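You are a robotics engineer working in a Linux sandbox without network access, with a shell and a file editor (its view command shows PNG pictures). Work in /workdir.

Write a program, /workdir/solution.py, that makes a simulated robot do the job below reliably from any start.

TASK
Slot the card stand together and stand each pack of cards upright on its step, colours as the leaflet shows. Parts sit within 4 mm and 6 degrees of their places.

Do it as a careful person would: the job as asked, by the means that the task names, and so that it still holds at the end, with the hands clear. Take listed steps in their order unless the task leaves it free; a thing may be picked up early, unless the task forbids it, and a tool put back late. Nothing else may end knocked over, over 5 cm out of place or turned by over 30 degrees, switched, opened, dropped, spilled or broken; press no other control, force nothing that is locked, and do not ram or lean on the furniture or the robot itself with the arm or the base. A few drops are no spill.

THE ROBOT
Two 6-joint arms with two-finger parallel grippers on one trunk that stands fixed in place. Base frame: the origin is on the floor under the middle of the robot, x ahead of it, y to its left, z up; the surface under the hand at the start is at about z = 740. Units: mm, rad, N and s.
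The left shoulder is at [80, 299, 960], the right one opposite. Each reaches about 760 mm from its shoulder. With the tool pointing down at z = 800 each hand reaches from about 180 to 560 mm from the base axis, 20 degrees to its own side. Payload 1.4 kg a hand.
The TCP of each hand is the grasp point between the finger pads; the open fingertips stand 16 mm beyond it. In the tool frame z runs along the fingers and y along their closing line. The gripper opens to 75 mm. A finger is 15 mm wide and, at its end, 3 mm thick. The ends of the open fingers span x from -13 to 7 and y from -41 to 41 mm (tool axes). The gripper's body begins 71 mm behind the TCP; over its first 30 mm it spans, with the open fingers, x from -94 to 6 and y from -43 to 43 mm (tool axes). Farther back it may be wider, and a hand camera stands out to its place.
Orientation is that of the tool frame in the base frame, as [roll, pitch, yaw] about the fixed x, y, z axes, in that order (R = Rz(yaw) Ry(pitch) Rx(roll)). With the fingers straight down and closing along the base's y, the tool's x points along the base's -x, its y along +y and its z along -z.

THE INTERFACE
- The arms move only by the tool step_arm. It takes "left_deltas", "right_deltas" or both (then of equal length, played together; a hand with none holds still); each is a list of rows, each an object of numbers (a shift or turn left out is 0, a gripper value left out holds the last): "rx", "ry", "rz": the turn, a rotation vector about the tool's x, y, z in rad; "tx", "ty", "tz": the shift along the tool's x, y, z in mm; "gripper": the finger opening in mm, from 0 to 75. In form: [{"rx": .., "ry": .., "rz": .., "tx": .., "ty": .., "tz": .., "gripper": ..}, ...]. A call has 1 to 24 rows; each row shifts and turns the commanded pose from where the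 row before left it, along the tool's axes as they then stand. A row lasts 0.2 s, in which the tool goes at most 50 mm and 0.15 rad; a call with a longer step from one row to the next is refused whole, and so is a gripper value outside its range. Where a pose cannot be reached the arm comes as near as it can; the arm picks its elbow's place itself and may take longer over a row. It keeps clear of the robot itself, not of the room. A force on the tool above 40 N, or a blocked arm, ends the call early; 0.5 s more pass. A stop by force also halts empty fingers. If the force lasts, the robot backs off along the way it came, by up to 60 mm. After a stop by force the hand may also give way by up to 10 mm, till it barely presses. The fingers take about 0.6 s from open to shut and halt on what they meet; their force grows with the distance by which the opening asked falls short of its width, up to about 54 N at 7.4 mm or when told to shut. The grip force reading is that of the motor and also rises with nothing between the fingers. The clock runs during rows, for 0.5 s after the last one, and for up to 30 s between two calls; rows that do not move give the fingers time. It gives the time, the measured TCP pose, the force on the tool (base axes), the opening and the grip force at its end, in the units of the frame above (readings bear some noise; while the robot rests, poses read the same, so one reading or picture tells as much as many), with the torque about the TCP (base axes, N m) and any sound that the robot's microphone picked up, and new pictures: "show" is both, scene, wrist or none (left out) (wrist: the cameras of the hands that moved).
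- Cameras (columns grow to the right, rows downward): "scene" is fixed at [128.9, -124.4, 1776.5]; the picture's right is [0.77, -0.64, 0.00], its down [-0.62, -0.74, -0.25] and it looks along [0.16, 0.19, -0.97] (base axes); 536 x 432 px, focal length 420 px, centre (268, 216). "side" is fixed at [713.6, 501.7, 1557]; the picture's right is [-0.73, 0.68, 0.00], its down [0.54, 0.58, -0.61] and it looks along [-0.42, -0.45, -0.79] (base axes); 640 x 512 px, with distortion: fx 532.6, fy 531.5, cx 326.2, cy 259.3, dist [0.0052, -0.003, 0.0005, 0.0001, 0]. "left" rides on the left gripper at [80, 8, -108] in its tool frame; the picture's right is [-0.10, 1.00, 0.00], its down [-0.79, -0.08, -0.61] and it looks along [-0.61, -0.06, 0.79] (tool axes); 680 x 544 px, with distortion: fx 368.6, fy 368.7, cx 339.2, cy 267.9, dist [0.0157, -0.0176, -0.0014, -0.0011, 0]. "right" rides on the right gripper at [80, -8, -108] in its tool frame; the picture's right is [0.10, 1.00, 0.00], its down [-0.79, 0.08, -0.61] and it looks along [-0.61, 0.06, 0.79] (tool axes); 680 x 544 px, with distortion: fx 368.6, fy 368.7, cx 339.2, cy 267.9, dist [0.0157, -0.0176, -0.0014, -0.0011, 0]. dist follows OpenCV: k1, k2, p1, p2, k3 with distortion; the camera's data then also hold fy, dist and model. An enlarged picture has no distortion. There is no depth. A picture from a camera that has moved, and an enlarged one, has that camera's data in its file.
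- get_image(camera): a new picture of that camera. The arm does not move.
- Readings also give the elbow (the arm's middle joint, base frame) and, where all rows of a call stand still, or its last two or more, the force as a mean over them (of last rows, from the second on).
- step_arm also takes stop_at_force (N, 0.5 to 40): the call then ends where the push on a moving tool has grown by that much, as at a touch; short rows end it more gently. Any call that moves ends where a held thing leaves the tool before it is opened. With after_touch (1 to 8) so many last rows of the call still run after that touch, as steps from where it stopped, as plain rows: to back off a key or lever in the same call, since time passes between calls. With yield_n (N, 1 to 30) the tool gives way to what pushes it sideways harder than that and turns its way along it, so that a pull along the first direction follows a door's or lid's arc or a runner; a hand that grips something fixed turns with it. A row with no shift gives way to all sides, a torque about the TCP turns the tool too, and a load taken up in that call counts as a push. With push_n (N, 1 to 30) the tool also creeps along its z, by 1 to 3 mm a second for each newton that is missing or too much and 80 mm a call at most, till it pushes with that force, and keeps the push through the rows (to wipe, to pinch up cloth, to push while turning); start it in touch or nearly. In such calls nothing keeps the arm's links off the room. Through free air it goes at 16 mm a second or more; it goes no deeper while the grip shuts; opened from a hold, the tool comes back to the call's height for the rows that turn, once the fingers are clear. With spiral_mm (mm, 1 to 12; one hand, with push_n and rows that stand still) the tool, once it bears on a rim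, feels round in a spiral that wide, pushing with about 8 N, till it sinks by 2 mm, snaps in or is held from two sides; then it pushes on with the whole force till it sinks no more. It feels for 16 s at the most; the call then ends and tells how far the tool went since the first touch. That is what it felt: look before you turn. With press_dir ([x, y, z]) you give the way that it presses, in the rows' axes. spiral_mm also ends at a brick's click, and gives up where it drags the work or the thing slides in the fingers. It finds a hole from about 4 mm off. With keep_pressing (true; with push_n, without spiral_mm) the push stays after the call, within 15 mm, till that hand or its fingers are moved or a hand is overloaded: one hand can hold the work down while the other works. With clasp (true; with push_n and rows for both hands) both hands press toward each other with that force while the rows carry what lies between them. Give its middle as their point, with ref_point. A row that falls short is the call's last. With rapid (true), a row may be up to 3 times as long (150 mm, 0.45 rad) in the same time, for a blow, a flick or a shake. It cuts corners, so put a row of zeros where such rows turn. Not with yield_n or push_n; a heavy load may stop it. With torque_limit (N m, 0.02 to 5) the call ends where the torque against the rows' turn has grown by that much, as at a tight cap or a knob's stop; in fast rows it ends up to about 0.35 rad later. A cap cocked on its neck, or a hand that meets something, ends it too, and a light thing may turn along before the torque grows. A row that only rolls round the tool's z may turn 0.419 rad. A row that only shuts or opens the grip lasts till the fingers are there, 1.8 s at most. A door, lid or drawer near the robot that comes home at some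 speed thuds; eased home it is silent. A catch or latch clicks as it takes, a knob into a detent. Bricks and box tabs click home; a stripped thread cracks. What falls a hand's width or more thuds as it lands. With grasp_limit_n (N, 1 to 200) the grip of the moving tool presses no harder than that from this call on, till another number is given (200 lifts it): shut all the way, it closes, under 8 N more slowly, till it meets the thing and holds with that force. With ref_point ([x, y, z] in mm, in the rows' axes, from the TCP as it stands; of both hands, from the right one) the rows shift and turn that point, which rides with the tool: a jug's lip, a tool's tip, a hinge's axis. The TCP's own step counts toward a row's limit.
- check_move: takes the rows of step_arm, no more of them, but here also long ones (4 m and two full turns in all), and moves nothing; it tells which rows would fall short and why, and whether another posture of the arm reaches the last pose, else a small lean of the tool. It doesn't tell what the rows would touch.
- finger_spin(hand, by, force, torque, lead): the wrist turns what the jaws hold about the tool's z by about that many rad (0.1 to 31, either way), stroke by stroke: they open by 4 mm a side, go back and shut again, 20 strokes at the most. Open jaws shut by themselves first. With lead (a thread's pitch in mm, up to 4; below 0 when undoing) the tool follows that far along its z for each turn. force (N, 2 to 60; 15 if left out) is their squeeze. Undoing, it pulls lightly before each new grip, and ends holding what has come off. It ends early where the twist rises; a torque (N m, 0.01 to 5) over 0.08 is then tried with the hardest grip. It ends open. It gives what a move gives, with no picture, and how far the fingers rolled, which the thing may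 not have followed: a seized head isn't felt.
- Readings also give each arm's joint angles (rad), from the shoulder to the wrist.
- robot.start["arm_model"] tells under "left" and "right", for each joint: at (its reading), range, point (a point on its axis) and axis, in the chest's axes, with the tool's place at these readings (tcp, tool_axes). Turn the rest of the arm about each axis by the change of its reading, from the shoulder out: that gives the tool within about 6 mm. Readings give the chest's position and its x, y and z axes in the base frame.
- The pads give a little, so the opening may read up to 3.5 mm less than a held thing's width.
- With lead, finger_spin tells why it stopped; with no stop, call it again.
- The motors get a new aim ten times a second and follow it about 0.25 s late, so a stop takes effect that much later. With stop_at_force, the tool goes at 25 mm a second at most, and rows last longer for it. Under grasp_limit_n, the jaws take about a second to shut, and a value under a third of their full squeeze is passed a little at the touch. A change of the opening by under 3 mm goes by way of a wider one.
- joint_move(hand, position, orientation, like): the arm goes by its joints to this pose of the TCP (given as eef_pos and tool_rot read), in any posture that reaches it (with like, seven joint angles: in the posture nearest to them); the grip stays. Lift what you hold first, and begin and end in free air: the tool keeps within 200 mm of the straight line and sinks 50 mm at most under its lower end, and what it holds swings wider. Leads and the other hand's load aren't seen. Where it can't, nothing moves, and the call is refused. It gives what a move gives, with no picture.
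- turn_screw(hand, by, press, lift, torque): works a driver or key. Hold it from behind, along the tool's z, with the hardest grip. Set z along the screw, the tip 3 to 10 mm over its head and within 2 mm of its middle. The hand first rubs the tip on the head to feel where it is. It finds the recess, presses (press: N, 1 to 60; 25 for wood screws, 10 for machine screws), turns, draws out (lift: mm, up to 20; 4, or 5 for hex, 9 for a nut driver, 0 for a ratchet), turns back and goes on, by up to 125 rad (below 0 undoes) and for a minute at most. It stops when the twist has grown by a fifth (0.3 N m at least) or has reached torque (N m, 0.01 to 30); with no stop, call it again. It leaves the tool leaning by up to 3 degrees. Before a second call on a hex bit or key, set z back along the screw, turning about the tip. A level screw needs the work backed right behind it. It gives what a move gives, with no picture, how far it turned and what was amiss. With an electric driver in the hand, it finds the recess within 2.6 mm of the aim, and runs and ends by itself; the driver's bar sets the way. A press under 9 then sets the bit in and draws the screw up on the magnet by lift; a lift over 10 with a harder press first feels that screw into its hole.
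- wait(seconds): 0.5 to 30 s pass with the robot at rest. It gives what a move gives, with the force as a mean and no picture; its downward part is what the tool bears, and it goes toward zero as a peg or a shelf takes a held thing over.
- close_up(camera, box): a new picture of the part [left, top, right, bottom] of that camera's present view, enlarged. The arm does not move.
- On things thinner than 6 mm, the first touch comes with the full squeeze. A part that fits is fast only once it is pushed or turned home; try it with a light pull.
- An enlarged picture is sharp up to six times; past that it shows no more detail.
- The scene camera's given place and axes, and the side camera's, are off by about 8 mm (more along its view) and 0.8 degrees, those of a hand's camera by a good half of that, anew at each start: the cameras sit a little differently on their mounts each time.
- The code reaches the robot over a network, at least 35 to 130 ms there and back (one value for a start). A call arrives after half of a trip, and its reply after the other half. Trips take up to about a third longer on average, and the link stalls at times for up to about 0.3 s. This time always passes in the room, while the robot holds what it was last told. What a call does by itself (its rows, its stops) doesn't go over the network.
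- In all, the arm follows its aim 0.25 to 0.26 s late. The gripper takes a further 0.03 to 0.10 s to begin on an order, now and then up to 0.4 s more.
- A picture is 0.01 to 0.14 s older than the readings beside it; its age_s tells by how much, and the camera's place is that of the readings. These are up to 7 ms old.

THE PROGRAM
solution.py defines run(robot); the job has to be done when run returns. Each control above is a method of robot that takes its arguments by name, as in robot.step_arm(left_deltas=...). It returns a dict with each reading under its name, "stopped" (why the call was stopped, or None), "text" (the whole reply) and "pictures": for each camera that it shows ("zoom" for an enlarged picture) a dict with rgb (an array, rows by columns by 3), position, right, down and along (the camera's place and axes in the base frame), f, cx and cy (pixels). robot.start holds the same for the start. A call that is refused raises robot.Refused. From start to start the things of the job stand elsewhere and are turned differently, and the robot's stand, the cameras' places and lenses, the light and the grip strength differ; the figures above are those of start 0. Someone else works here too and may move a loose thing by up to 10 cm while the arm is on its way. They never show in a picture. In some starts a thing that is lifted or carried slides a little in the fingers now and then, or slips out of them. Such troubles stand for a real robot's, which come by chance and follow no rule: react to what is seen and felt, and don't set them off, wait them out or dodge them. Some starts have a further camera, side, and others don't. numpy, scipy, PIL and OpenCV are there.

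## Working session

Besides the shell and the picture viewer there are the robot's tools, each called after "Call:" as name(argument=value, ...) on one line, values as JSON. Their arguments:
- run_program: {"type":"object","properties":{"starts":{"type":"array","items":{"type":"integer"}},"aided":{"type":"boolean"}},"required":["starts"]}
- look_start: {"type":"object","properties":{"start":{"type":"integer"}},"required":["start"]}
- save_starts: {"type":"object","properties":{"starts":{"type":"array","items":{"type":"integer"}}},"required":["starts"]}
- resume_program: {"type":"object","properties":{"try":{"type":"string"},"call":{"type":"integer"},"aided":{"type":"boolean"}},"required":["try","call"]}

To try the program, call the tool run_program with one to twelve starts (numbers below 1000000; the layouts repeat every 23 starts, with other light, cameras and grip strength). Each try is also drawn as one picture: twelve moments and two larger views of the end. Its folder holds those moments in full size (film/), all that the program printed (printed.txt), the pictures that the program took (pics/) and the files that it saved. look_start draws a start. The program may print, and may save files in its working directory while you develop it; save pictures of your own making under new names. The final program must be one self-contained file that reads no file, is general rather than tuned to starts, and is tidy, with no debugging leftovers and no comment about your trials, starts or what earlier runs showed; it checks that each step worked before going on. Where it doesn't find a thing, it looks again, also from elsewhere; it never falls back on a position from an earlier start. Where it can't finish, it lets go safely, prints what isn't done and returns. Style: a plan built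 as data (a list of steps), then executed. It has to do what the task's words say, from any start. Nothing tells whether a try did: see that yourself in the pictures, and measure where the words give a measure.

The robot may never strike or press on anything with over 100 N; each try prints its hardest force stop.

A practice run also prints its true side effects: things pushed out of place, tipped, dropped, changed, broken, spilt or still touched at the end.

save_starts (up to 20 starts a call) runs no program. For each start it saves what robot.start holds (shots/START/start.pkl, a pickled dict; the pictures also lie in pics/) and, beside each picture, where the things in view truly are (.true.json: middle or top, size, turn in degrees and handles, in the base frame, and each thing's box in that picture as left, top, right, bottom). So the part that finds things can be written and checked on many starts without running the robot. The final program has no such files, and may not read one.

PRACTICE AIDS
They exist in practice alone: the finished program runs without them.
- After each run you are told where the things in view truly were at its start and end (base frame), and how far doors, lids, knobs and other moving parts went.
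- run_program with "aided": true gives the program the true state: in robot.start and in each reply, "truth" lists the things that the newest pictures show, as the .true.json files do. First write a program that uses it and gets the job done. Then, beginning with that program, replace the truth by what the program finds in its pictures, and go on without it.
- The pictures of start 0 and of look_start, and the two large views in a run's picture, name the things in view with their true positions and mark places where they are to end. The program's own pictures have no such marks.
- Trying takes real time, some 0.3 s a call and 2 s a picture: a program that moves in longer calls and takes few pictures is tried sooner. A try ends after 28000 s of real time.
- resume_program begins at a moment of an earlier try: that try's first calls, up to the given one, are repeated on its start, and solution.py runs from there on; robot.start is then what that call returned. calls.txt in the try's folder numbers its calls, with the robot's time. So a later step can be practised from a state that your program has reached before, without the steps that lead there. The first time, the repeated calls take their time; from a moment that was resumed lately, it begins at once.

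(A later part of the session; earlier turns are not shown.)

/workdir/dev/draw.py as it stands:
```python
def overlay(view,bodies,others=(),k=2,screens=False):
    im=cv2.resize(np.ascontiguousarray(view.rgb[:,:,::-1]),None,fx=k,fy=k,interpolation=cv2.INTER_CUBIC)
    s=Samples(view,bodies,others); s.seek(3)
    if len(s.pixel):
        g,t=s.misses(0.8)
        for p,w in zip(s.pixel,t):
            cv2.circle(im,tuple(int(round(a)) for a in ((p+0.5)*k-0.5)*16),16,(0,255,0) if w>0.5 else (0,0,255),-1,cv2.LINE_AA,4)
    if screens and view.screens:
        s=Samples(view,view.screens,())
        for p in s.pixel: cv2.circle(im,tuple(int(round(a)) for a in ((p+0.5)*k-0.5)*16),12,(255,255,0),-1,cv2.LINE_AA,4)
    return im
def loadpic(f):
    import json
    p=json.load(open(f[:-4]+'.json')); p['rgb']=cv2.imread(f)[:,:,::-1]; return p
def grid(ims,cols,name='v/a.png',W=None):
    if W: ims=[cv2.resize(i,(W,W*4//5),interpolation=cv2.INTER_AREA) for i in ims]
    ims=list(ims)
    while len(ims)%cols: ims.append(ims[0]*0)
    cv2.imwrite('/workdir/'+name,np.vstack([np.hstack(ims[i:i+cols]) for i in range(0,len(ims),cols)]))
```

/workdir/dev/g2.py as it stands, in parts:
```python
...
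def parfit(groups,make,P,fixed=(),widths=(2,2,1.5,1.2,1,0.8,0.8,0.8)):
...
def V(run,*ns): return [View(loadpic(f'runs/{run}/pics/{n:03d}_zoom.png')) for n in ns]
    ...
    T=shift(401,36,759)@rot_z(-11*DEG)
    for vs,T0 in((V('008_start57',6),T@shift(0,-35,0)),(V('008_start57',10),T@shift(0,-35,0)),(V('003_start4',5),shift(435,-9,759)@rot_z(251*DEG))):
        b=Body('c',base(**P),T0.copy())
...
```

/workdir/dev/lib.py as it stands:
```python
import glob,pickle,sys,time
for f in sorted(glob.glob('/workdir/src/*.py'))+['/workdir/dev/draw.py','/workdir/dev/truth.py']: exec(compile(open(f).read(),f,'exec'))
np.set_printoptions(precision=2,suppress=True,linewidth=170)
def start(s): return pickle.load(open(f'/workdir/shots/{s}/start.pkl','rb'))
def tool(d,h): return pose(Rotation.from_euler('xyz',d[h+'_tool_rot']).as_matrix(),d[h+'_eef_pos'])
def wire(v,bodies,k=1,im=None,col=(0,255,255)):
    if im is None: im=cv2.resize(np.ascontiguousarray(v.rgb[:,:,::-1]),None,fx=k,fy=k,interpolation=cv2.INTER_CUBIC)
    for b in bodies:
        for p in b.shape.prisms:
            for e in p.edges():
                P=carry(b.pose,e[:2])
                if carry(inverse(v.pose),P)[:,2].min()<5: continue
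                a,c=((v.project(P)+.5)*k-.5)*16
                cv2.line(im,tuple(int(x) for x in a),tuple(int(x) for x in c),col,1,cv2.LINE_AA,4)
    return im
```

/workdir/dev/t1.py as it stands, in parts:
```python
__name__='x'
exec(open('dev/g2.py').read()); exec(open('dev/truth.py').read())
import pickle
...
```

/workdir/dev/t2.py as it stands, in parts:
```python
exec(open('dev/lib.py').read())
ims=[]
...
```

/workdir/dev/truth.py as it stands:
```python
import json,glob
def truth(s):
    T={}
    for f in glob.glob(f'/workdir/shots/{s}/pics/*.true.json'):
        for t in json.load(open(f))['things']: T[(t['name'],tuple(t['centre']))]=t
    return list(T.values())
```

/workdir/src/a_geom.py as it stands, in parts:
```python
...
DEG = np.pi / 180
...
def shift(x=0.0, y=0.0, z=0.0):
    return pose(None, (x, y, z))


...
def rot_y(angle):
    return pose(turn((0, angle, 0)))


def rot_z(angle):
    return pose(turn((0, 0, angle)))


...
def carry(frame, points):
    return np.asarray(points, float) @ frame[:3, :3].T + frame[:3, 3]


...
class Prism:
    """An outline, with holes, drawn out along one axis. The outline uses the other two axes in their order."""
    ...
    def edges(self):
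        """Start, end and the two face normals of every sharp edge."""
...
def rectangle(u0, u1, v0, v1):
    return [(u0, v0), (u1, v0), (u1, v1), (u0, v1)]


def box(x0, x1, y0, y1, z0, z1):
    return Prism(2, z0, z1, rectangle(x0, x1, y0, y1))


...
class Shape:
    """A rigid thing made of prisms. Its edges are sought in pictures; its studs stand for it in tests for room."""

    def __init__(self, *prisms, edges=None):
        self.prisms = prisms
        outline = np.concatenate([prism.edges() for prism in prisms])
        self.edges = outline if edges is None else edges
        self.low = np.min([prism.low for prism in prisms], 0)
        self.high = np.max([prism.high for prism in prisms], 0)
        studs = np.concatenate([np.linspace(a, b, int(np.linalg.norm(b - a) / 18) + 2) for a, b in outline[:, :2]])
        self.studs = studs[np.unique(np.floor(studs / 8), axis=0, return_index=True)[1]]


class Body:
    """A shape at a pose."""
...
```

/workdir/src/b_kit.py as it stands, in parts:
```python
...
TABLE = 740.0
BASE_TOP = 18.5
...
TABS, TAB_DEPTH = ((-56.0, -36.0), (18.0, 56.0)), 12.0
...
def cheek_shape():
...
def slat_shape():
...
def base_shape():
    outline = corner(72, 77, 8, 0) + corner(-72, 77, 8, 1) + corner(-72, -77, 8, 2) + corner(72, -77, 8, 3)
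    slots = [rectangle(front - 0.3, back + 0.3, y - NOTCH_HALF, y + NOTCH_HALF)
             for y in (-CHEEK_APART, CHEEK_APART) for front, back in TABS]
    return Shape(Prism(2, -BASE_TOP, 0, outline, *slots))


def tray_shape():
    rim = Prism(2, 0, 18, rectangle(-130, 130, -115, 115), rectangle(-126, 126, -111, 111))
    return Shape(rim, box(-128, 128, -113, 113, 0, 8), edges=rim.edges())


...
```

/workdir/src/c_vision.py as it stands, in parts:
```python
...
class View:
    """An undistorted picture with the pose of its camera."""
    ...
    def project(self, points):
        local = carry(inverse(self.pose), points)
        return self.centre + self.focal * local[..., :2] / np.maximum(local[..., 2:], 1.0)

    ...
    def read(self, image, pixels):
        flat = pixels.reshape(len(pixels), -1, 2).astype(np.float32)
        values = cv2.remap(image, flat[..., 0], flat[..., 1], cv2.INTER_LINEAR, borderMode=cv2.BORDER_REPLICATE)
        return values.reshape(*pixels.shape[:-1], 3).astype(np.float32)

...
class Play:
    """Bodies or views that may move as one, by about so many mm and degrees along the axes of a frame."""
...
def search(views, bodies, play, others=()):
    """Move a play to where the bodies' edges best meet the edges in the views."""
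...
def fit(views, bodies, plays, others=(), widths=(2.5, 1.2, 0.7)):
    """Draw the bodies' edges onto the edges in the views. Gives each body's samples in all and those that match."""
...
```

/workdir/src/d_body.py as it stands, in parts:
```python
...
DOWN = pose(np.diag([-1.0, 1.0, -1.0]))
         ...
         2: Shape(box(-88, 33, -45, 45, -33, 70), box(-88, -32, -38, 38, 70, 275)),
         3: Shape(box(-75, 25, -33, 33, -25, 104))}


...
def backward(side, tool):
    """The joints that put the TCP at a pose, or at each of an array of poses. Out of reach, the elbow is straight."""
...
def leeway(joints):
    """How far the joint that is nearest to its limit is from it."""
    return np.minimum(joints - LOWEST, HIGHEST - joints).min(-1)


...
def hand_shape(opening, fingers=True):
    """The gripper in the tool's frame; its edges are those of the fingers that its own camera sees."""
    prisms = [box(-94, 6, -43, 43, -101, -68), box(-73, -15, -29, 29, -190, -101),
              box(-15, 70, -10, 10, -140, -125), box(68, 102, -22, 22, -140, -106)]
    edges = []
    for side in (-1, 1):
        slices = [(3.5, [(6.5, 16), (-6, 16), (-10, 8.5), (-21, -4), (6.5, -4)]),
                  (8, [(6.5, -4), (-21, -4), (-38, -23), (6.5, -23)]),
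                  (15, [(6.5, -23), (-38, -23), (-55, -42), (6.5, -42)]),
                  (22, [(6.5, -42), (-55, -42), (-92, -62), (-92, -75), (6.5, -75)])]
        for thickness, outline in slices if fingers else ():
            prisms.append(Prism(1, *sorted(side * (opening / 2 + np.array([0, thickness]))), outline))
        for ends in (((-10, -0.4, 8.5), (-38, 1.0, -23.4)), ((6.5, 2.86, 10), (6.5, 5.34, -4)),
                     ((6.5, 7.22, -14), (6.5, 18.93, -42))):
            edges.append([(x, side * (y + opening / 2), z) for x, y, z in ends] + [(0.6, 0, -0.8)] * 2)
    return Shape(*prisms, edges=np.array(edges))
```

View /workdir/v/a.png

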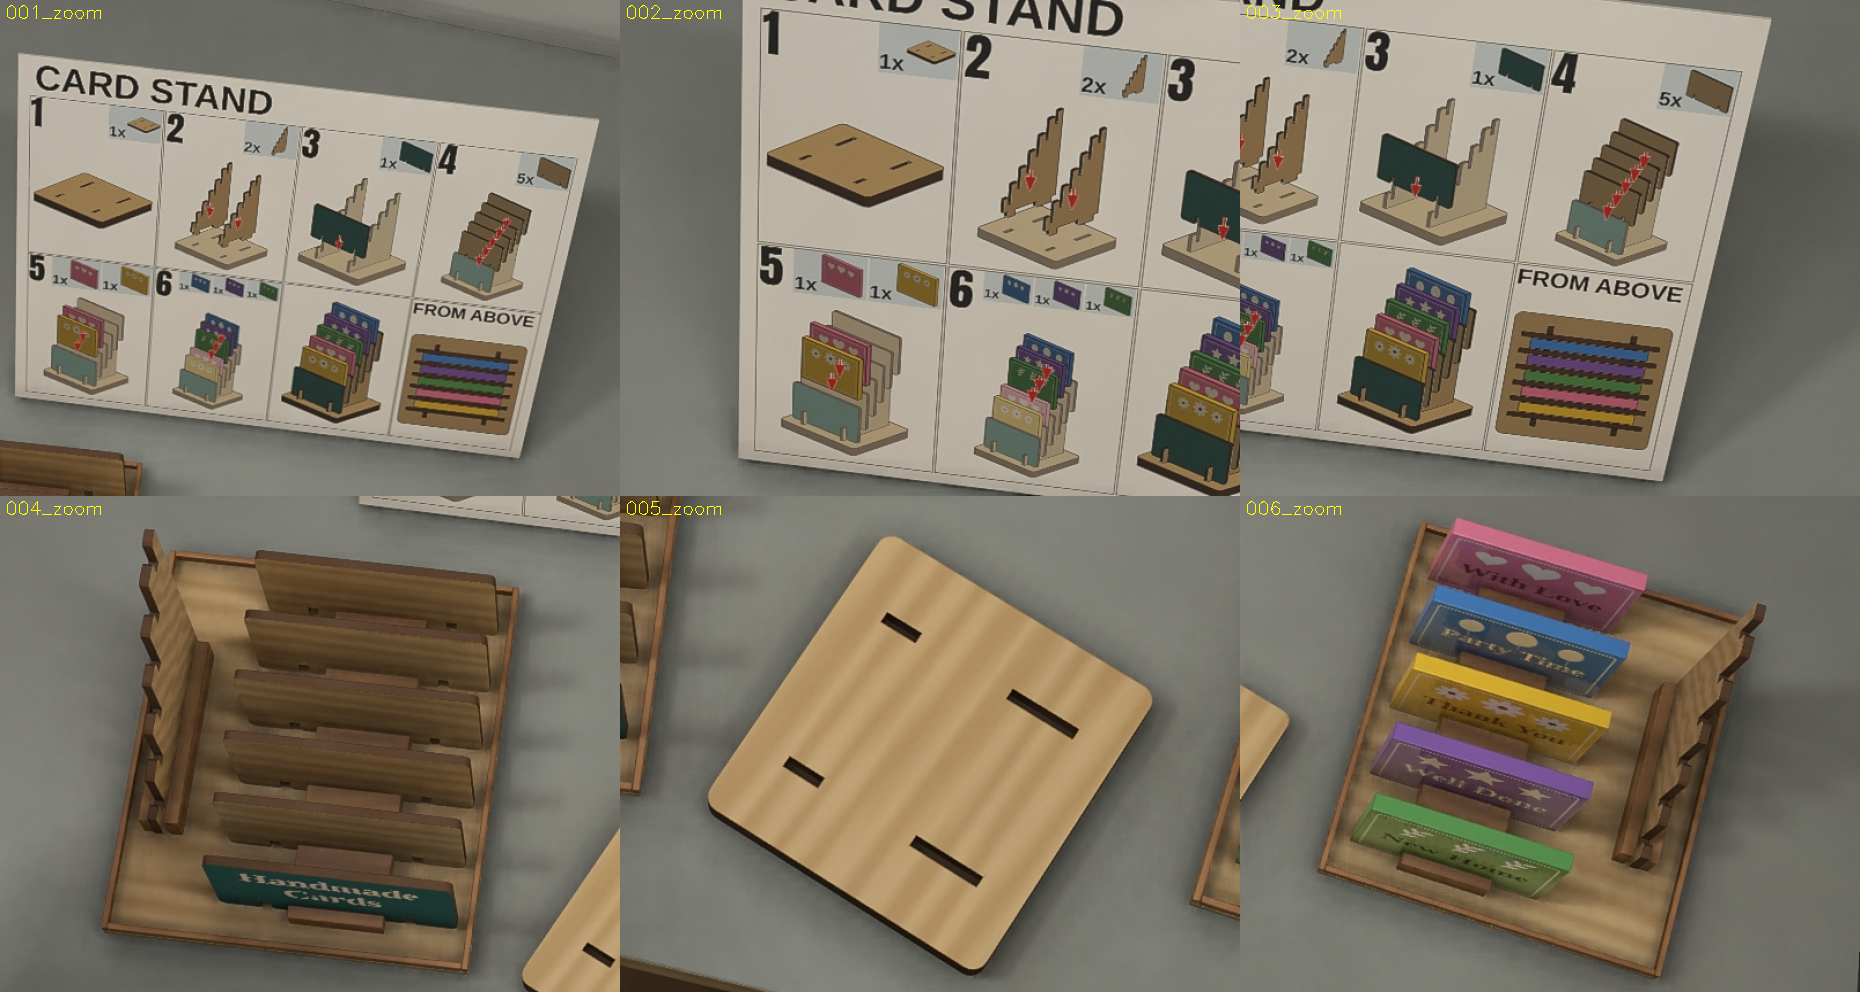

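```bash
cd /workdir; cat > dev/t3.py <<'EOF'
__name__='x'
exec(open('dev/g2.py').read())
exec(open('dev/lib.py').read())
def moved(sh,x,y,z):
    out=[]
    for p in sh.prisms:
        import copy
        p=copy.copy(p); d=np.array([x,y,z],float); p.low=p.low+d;p.high=p.high+d;p.loops=[l+d[p.flat] for l in p.loops]; out.append(p)
    return out
class Sh:
    def __init__(s,*pr): s.prisms=pr; s.edges=np.concatenate([p.edges() for p in pr])
def mk(n,part,th):
  def tray(X,Y,h,t,y0,dx,yc,bw,bh,g,e,cl,ch,cw):
    pr=[Prism(2, 0, h, rectangle(-X, X, -Y, Y), rectangle(-X+t, X-t, -Y+t, Y-t))]
    xs=(np.arange(n)-(n-1)/2)*dx
    for x in xs: pr+=moved(part,x,y0,8)
    pr+=moved(CHEEK,0,yc,20)
    E=np.r_[xs[0]-th-g-e,np.c_[xs-th-g,xs+th+g].ravel(),xs[-1]+th+g+e].reshape(-1,2)
    pr+=[box(a,b,y0-bw,y0+bw,8,bh) for a,b in E]
    pr+=[box(-cl,cl,yc+3.5,yc+3.5+cw,8,ch),box(-cl,cl,yc-3.5-cw,yc-3.5,8,ch)]
    s=Sh(*pr); s.prisms=list(pr)+[box(-128,128,-113,113,0,7.9)]
    return s
  return tray
ims=[]
for name,make,P,zs in(('slat tray',mk(6,SLAT,3),dict(y0=-30,dx=40,yc=88),[('003_start4',4,4)]),('card pack tray',mk(5,PACK,6),dict(y0=36,dx=49,yc=-80),[('003_start4',6,4)])):
    P.update(X=130,Y=115,h=16,t=4,bw=30,bh=28,g=.5,e=10,cl=70,ch=32,cw=10); G=[]
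    src=[(V(r,n)[0],s) for r,n,s in zs]+[(View(start(s)['pictures']['side']),s) for s in(3,7,12,0,5,9)]
    for v,s in src:
        t=[t for t in truth(s) if t['name']==name][0]
        b=Body('t',make(**P),shift(*t['centre'][:2],740)@rot_z((t['yaw']+90)*DEG))
        for k in(1,.3): search([v],[b],Play([b],b.pose,15*k,1*k))
        r=fit([v],[b],[Play([b],b.pose,10,1)])[b]; print(s,r)
        if r[1]>.55*r[0]: G.append(([v],b))
    parfit(G,make,P,('X',),widths=(2,2,1.5,1,.8))
    ims+=[overlay(vs[0],[b],k=2) for vs,b in G[:1]]
def leaf(W,H,lean,z):
    s=Shape(box(0,1,-W,W,0,H)); return s
for s,px in((4,None),):
    v=V('003_start4',1)[0]; px=np.array([(19,54),(599,120),(519,457),(16,397)])*v.size[0]/620
    def res(x): return (v.project(carry(shift(x[0],x[1],741)@rot_z(x[2])@rot_y(x[3]),[(0,x[4],x[5]),(0,-x[4],x[5]),(0,-x[4],0),(0,x[4],0)]))-px).ravel()
    r=least_squares(res,[700,0,0,.5,210,300]); print(r.x,r.x[3]/DEG,r.fun)
    x=r.x; T=shift(x[0],x[1],741)@rot_z(x[2])@rot_y(x[3])
    Y,Z=np.meshgrid(np.arange(240,-240,-.5),np.arange(384,0,-.5)); p=v.project(carry(T,np.stack([Y*0,Y,Z],-1))).astype(np.float32)
    ims.append(cv2.remap(np.ascontiguousarray(v.rgb[...,::-1]),p[...,0],p[...,1],1))
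grid(ims,2,W=960)
EOF
time python3 dev/t3.py
```

```text
4 [1436 1211]
3 [731 465]
7 [764 630]
12 [594 390]
0 [682 574]
5 [832 664]
9 [797 630]
{'y0': -30.32, 'dx': 40.09, 'yc': 87.94, 'X': 130.0, 'Y': 114.82, 'h': 13.37, 't': 2.59, 'bw': 29.77, 'bh': 23.59, 'g': 1.17, 'e': 7.69, 'cl': 67.37, 'ch': 31.15, 'cw': 9.03}
4 [1272 1092]
3 [568 506]
7 [518 460]
12 [490 438]
0 [537 458]
5 [553 374]
9 [531 477]
{'y0': 36.47, 'dx': 49.13, 'yc': -80.19, 'X': 130.0, 'Y': 115.0, 'h': 13.46, 't': 2.7, 'bw': 29.8, 'bh': 27.11, 'g': 1.05, 'e': 7.7, 'cl': 67.91, 'ch': 29.94, 'cw': 9.01}
[723.88  50.72   0.1    0.5  207.64 296.96] 28.928521526962864 [ 0.08  0.26  0.14 -0.23 -0.15  0.15 -0.1  -0.19]
real	0m4.833s
user	0m8.488s
sys	0m0.423s
```

View /workdir/v/a.png

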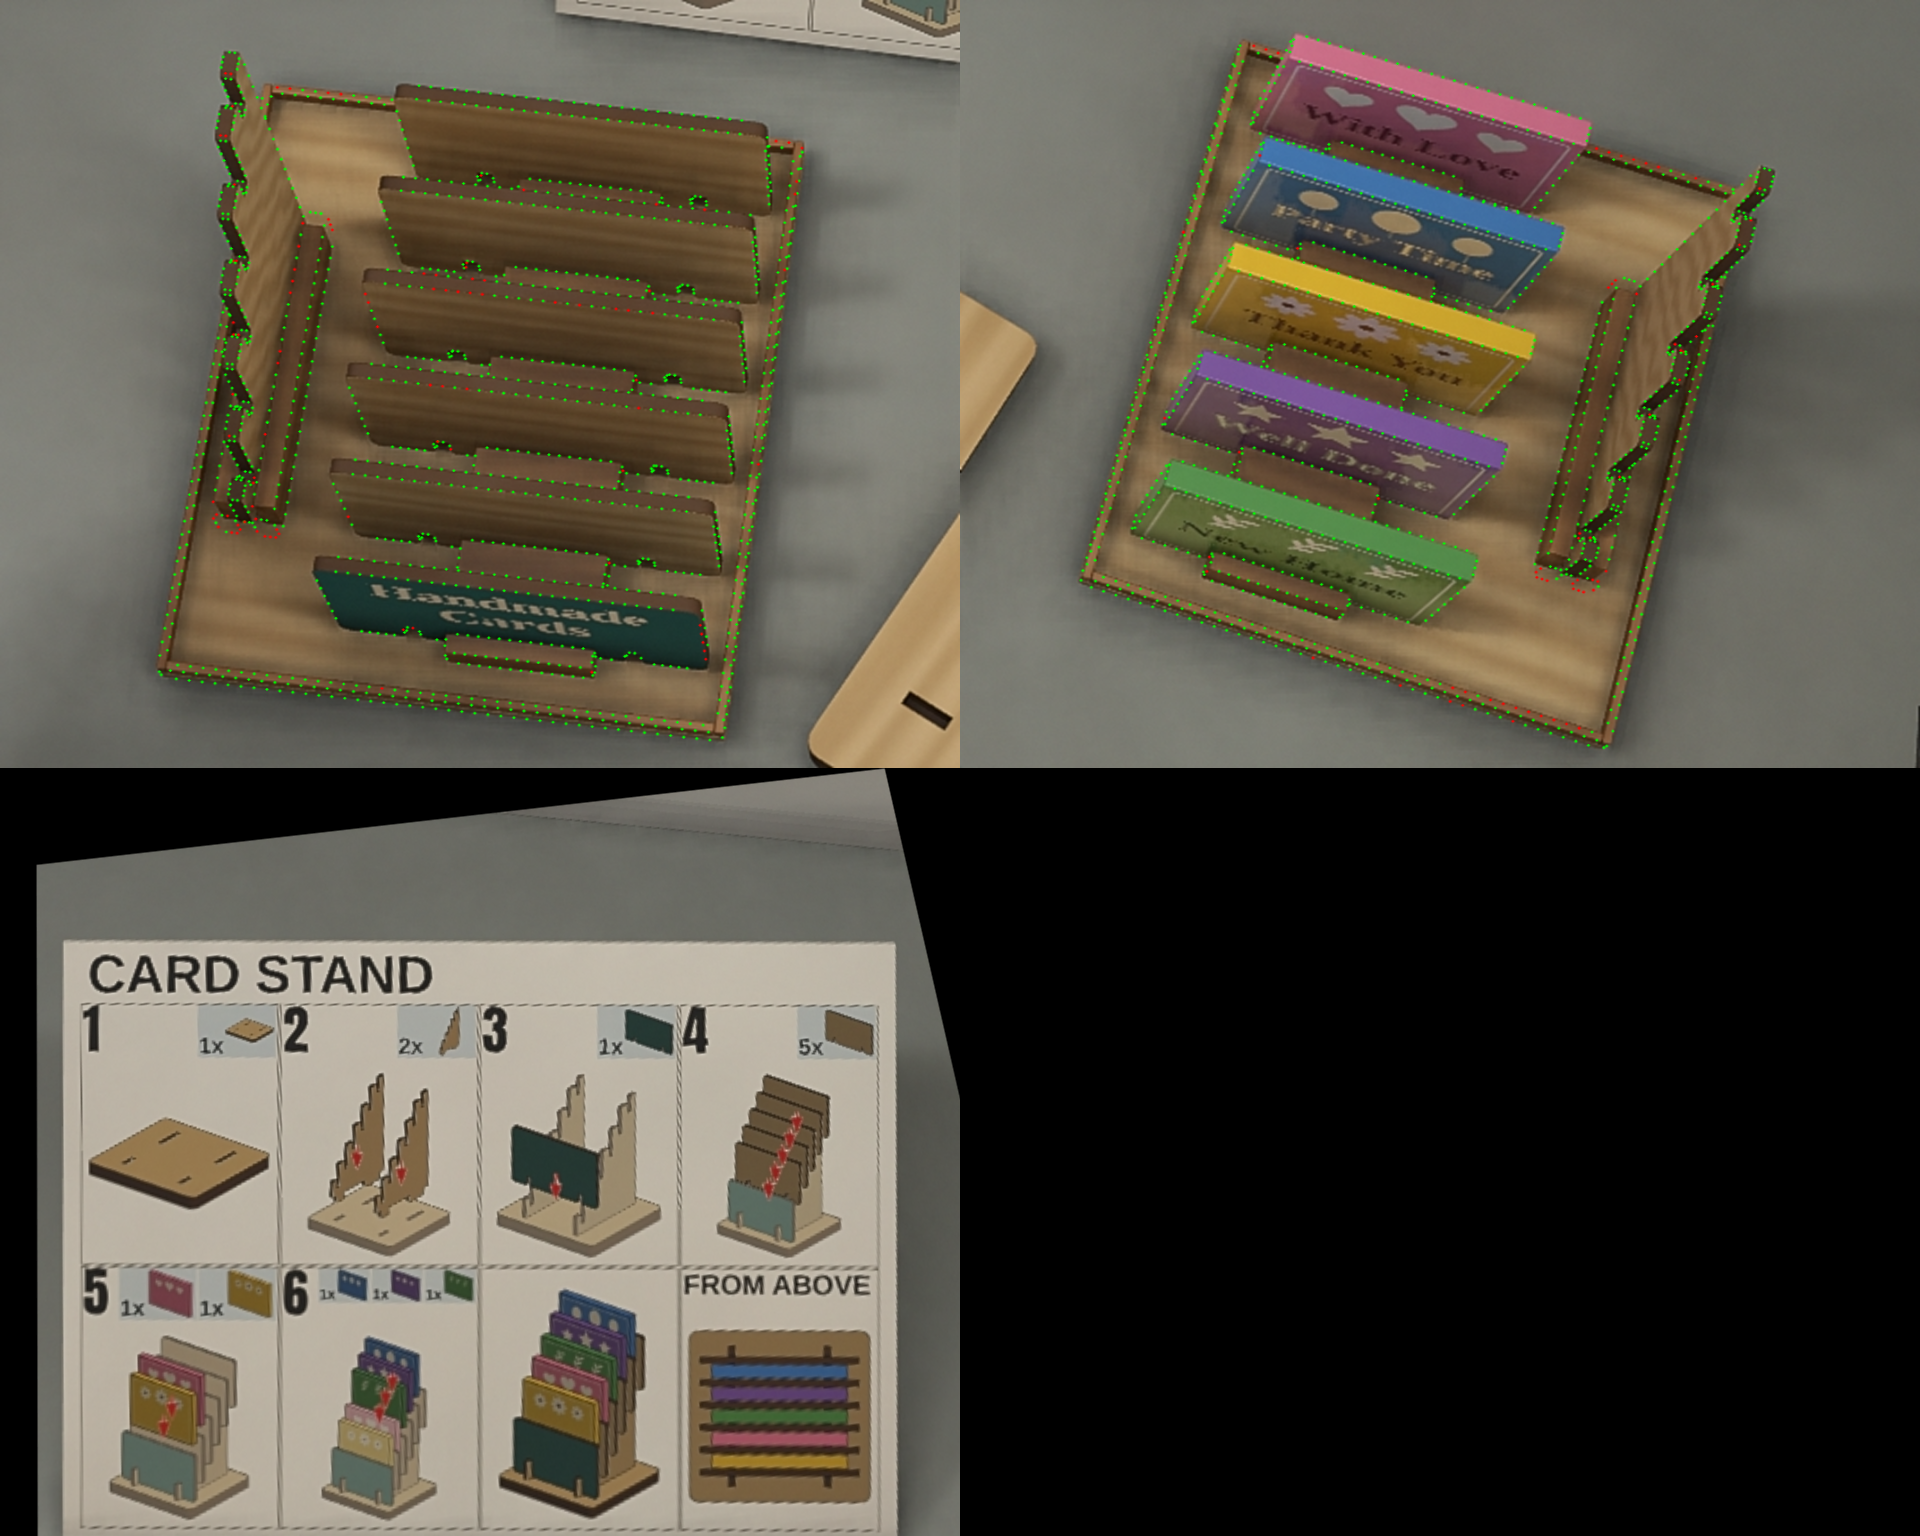

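```bash
cd /workdir; python3 - <<'EOF'
s=open('src/b_kit.py').read()
s=s[:s.index('def tray_shape')]+'''def leaflet_shape():
    """A sheet ruled into eight panels; it stands on its lower edge, with its face toward -x."""
    sheet = box(0, 1, -209, 209, 0, 297)
    rules = [((0, y, 4), (0, y, 266)) for y in range(-200, 201, 100)] + [((0, -200, z), (0, 200, z)) for z in (135, 266)]
    for frame in (rectangle(-209, 209, 0, 297), rectangle(-195, -105, 17, 102)):
        rules += [((0, *frame[k - 1]), (0, *frame[k])) for k in range(4)]
    return Shape(sheet, edges=np.array([(*ends, (-1, 0, 0), (-1, 0, 0)) for ends in rules], float))


CHEEK, SLAT, BASE, LEAFLET = cheek_shape(), slat_shape(), base_shape(), leaflet_shape()
PACK = Shape(box(-6, 6, -64, 64, 0, 90))
LEAFLET_LEAN = 28.5 * DEG
LEAFLET_STRIPES = [[(0, y, 37 + 11.3 * step) for y in range(-175, -124, 5)] for step in range(5)]


def filled_tray(name, shape, count, pitch, row, block_top, cheek_row):
    """A tray, its cheek and its row of parts from the front to the back, as they come."""
    floor, places = 8, (np.arange(count) - (count - 1) / 2) * pitch
    rim = Prism(2, 0, 13.5, rectangle(-130, 130, -115, 115), rectangle(-127.2, 127.2, -112.2, 112.2))
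    faces = (places[:, None] + np.array([-1, 1]) * (shape.high[0] + 1)).ravel()
    blocks = [box(*span, row - 30, row + 30, floor, block_top)
              for span in np.r_[faces[0] - 8, faces, faces[-1] + 8].reshape(-1, 2)]
    bars = [box(-60, 60, cheek_row + y, cheek_row + y + 8, floor, 31) for y in (-12, 4)]
    tray = Shape(rim, *blocks, *bars, box(-128, 128, -113, 113, 0, floor - 0.1), edges=Shape(rim, *blocks, *bars).edges)
    return [Body(name + " tray", tray), Body("cheek", CHEEK, shift(0, cheek_row, floor + TAB_DEPTH)),
            *[Body(name, shape, shift(x, row, floor)) for x in places]]


def kit():
    """The loose things on the table, each as a list: first what stands on the table, then what that carries."""
    groups = {"slat tray": filled_tray("slat", SLAT, 6, 40, -30.2, 24, 88),
              "pack tray": filled_tray("pack", PACK, 5, 49, 36.2, 27.5, -80),
              "stand": [Body("base", BASE, shift(z=BASE_TOP))],
              "leaflet": [Body("leaflet", LEAFLET, rot_y(LEAFLET_LEAN))]}
    for group in groups.values():
        for body in group:
            body.pose = shift(z=TABLE) @ body.pose
    return groups
'''
open('src/b_kit.py','w').write(s)
s=open('src/d_body.py').read()
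s=s.replace('''         3: Shape(box(-75, 25, -33, 33, -25, 104))}
''','''         3: Shape(box(-70, 35, -35, 35, -30, 104)),
         5: Shape(box(-73, -15, -29, 29, -190, -101), box(-15, 70, -10, 10, -135, -118),
                  box(64, 106, -24, 24, -140, -96))}
FIXTURES = [Body("table", Shape(box(190, 1000, -800, 800, TABLE - 100, TABLE))),
            Body("trunk", Shape(box(-80, 190, -420, 420, 800, 895), box(-65, 10, -35, 35, 895, 1600)))]
''')
s=s.replace('''    prisms = [box(-94, 6, -43, 43, -101, -68), box(-73, -15, -29, 29, -190, -101),
              box(-15, 70, -10, 10, -140, -125), box(68, 102, -22, 22, -140, -106)]
    edges = []
''','''    prisms, edges = [box(-94, 6, -43, 43, -101, -68)], []
''')
open('src/d_body.py','w').write(s)
EOF
cat >> dev/lib.py <<'EOF'
def true_groups(s):
    G=kit()
    for k,n in(('slat tray','slat tray'),('pack tray','card pack tray'),('stand','card stand base')):
        t=[t for t in truth(s) if t['name']==n][0]
        for b in G[k]: b.pose=shift(*t['centre'][:2])@rot_z((t['yaw']+90)*DEG)@b.pose
    m=(G['slat tray'][0].pose+G['pack tray'][0].pose)[:2,3]/2
    G['leaflet'][0].pose=shift(m[0]+190,m[1])@G['leaflet'][0].pose
    return G
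EOF
cat > dev/t4.py <<'EOF'
exec(open('dev/lib.py').read())
import itertools
opts=np.array(list(itertools.product((-50,-35,-20,0,20,35,50),(90,-90),range(-60,61,5))))
Gs={h:np.array([shift(0,y,h-9)@rot_z(f*DEG)@DOWN@rot_y(-t*DEG) for y,f,t in opts]) for h in(84,90)}
cost=np.abs(opts[:,0])/20+np.abs(opts[:,2])/15
for s in (0,1,3,5,7,10,13,15,17,21):
    G=true_groups(s); m=(G['slat tray'][0].pose+G['pack tray'][0].pose)[:2,3]/2
    for dx,dy,yaw in((-70,0,0),(-85,np.clip(-15-m[1],-35,35),0)):
        S=shift(m[0]+dx,m[1]+dy,758.5)@rot_z(yaw*DEG); out=[]
        for side,h,goal,up in((1,84,shift(31.5,0,105),70),(1,84,shift(52.5,0,131),70),(-1,90,shift(21,0,133),75),(-1,90,shift(42,0,159),75)):
            ok=np.min([leeway(backward(side,S@goal@shift(z=z)@Gs[h])) for z in(0,up)],0)>0.05
            o=[]
            for sel in(opts[:,2]>=-10,opts[:,2]<-10):
                k=np.flatnonzero(ok&sel); o.append('%d/%d/%d'%tuple(opts[k[cost[k].argmin()]]) if len(k) else '-')
            out.append(' '.join(o))
        print(s,S[:2,3],' | '.join(out))
EOF
python3 dev/t4.py
```

```text
0 [331.   85.5] 0/-90/10 0/90/-15 | 0/90/-10 0/90/-15 | 0/90/35 - | 0/90/40 -
0 [316.   50.5] 0/-90/10 20/90/-25 | 0/-90/20 20/90/-20 | 0/90/25 - | 0/90/35 -
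1 [436.5  35.5] 0/-90/35 0/90/-20 | 0/-90/45 0/90/-30 | 0/90/50 - | 0/90/60 -50/-90/-40
1 [421.5   0.5] 0/-90/35 20/90/-30 | 0/-90/45 20/90/-30 | 0/90/40 -35/-90/-25 | 0/90/50 -20/-90/-35
3 [437.  -6.] 0/-90/40 20/90/-30 | 0/-90/50 20/90/-30 | 0/90/45 -20/-90/-25 | 0/90/55 -20/-90/-40
3 [422. -15.] 0/-90/35 35/90/-30 | 0/-90/50 35/90/-30 | 0/90/40 -20/-90/-25 | 0/90/50 0/-90/-35
5 [381.5  99. ] 0/90/-5 0/90/-15 | 0/-90/30 0/90/-20 | 0/90/45 - | 0/90/55 -
5 [366.5  64. ] 0/-90/15 0/90/-15 | 0/-90/25 0/90/-15 | 0/90/35 - | 0/90/45 -
7 [ 380.  -115.5] 0/-90/40 - | 0/-90/50 - | 0/90/30 0/-90/-20 | 0/90/45 0/-90/-30
7 [365.  -80.5] 0/-90/35 - | 0/-90/40 - | 0/90/25 0/-90/-15 | 0/90/35 0/-90/-25
10 [ 432.  -107.5] 0/-90/50 - | 0/-90/60 - | 0/90/40 0/-90/-30 | 0/90/55 0/-90/-45
10 [417.  -72.5] 0/-90/45 - | 0/-90/55 - | 0/90/35 0/-90/-25 | 0/90/50 0/-90/-35
13 [ 430.5 -111.5] 0/-90/55 - | 0/-90/60 - | 0/90/40 0/-90/-30 | 0/90/55 0/-90/-45
13 [415.5 -76.5] 0/-90/45 - | 0/-90/55 - | 0/90/35 0/-90/-25 | 0/90/50 0/-90/-35
15 [422. -98.] 0/-90/50 - | 0/-90/60 - | 0/90/35 0/-90/-25 | 0/90/50 0/-90/-40
15 [407. -63.] 0/-90/40 - | 0/-90/50 - | 0/90/35 0/-90/-20 | 0/90/45 0/-90/-35
17 [437.5   1. ] 0/-90/40 20/90/-25 | 0/-90/50 20/90/-30 | 0/90/45 -20/-90/-30 | 0/90/55 -20/-90/-40
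17 [422.5 -15. ] 0/-90/35 35/90/-30 | 0/-90/50 35/90/-30 | 0/90/40 -20/-90/-25 | 0/90/50 0/-90/-35
21 [323.5  86.5] 0/-90/5 0/90/-15 | 0/90/-10 0/90/-15 | 0/90/30 - | 0/90/40 -
21 [308.5  51.5] 0/-90/10 20/90/-25 | 0/-90/20 20/90/-20 | 0/90/25 - | 0/90/35 -
```

```bash
cd /workdir; cat runs/008_start57/pics/009_right.json; echo; cat runs/008_start57/pics/010_zoom.json; echo; cat runs/003_start4/pics/004_zoom.json; echo; grep -h -i "reach" runs/*/printed.txt | head -5; python3 - <<'EOF'
import pickle
L=pickle.load(open('/workdir/runs/008_start57/log.pkl','rb'))
print([e['r']['text'] for e in L if e['tag']=='jmove'][-1]); print(L[-3]['r'].keys())
print(L[0]['r']['arm_model']['left']['range'],L[0]['r']['arm_model']['right']['range'])
EOF
head -5 runs/008_start57/calls.txt | cut -c1-200
```

```text
{"position": [349.8, -209.5, 998.4], "right": [-0.993, 0.111, -0.0404], "down": [0.0094, 0.4153, 0.9096], "along": [0.1178, 0.9029, -0.4134], "f": 368.6, "cx": 339.2, "cy": 267.9, "fy": 368.7, "dist": [0.0157, -0.0176, -0.0014, -0.0011, 0], "model": "radial", "age_s": 0.045}
{"position": [349.8, -209.5, 998.4], "right": [-0.993, 0.1111, -0.0404], "down": [0.0095, 0.4153, 0.9096], "along": [0.1178, 0.9029, -0.4134], "f": 890.8, "cx": 378.5, "cy": 587.0, "age_s": 0.032}
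{"position": [55.4, -23.4, 2152.9], "right": [0.2283, -0.9736, 0.0], "down": [-0.9279, -0.2176, -0.3027], "along": [0.2947, 0.0691, -0.9531], "f": 2051.0, "cx": 477.1, "cy": 314.5, "age_s": 0.06}
time_s: 35.8
left_eef_pos: [365.6, 49.6, 886.9]
left_tool_rot: [3.129, 0.658, 2.11]
left_contact_force: [0.8, -0.1, 1.2]
left_torque: [0.04, -0.03, 0.01]
left_grip_width: 75.2
left_finger_force: 0.1
left_joint angles: [0.625, 0.169, 0.0, 2.114, 0.237, 1.339, -0.326]
left_elbow: [113.6, 261.2, 1220.7]
right_eef_pos: [420.7, -37.9, 780.3]
right_tool_rot: [-3.136, -0.002, 2.951]
right_contact_force: [0.8, 0.1, 1.4]
right_torque: [-0.05, 0.02, 0.01]
right_grip_width: 48.0
right_finger_force: 0.0
right_joint angles: [0.562, 0.988, 0.0, 1.166, 0.993, 1.574, 0.752]
right_elbow: [264.2, -169.7, 1103.0]
left joints allow a turn about the tool's z of: [1.745, -2.443]
chest position: [-0.1, -0.0, 959.9]
chest axes: [[1.0, 0.0, 0.0], [0.0, 1.0, 0.0], [0.0, 0.0, 1.0]]
dict_keys(['stopped', 'text', 'time_s', 'left_eef_pos', 'left_tool_rot', 'left_contact_force', 'left_torque', 'left_grip_width', 'left_finger_force', 'left_joint angles', 'left_elbow', 'right_eef_pos', 'right_tool_rot', 'right_contact_force', 'right_torque', 'right_grip_width', 'right_finger_force', 'right_joint angles', 'right_elbow', "left joints allow a turn about the tool's z of", 'chest position', 'chest axes', 'truth', 'pictures'])
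[[-2.58309, 3.01942], [-1.53589, 2.05949], [0.0, 0.0], [0.03491, 3.05433], [-1.53589, 1.53589], [0.03491, 3.10669], [-2.05949, 2.05949]] [[-2.58309, 3.01942], [-1.53589, 2.05949], [0.0, 0.0], [0.03491, 3.05433], [-1.53589, 1.53589], [0.03491, 3.10669], [-2.05949, 2.05949]]
1 1.4 s step_arm
2 2.8 s step_arm
3 6.3 s step_arm
4 6.4 s get_image
5 6.5 s close_up
```

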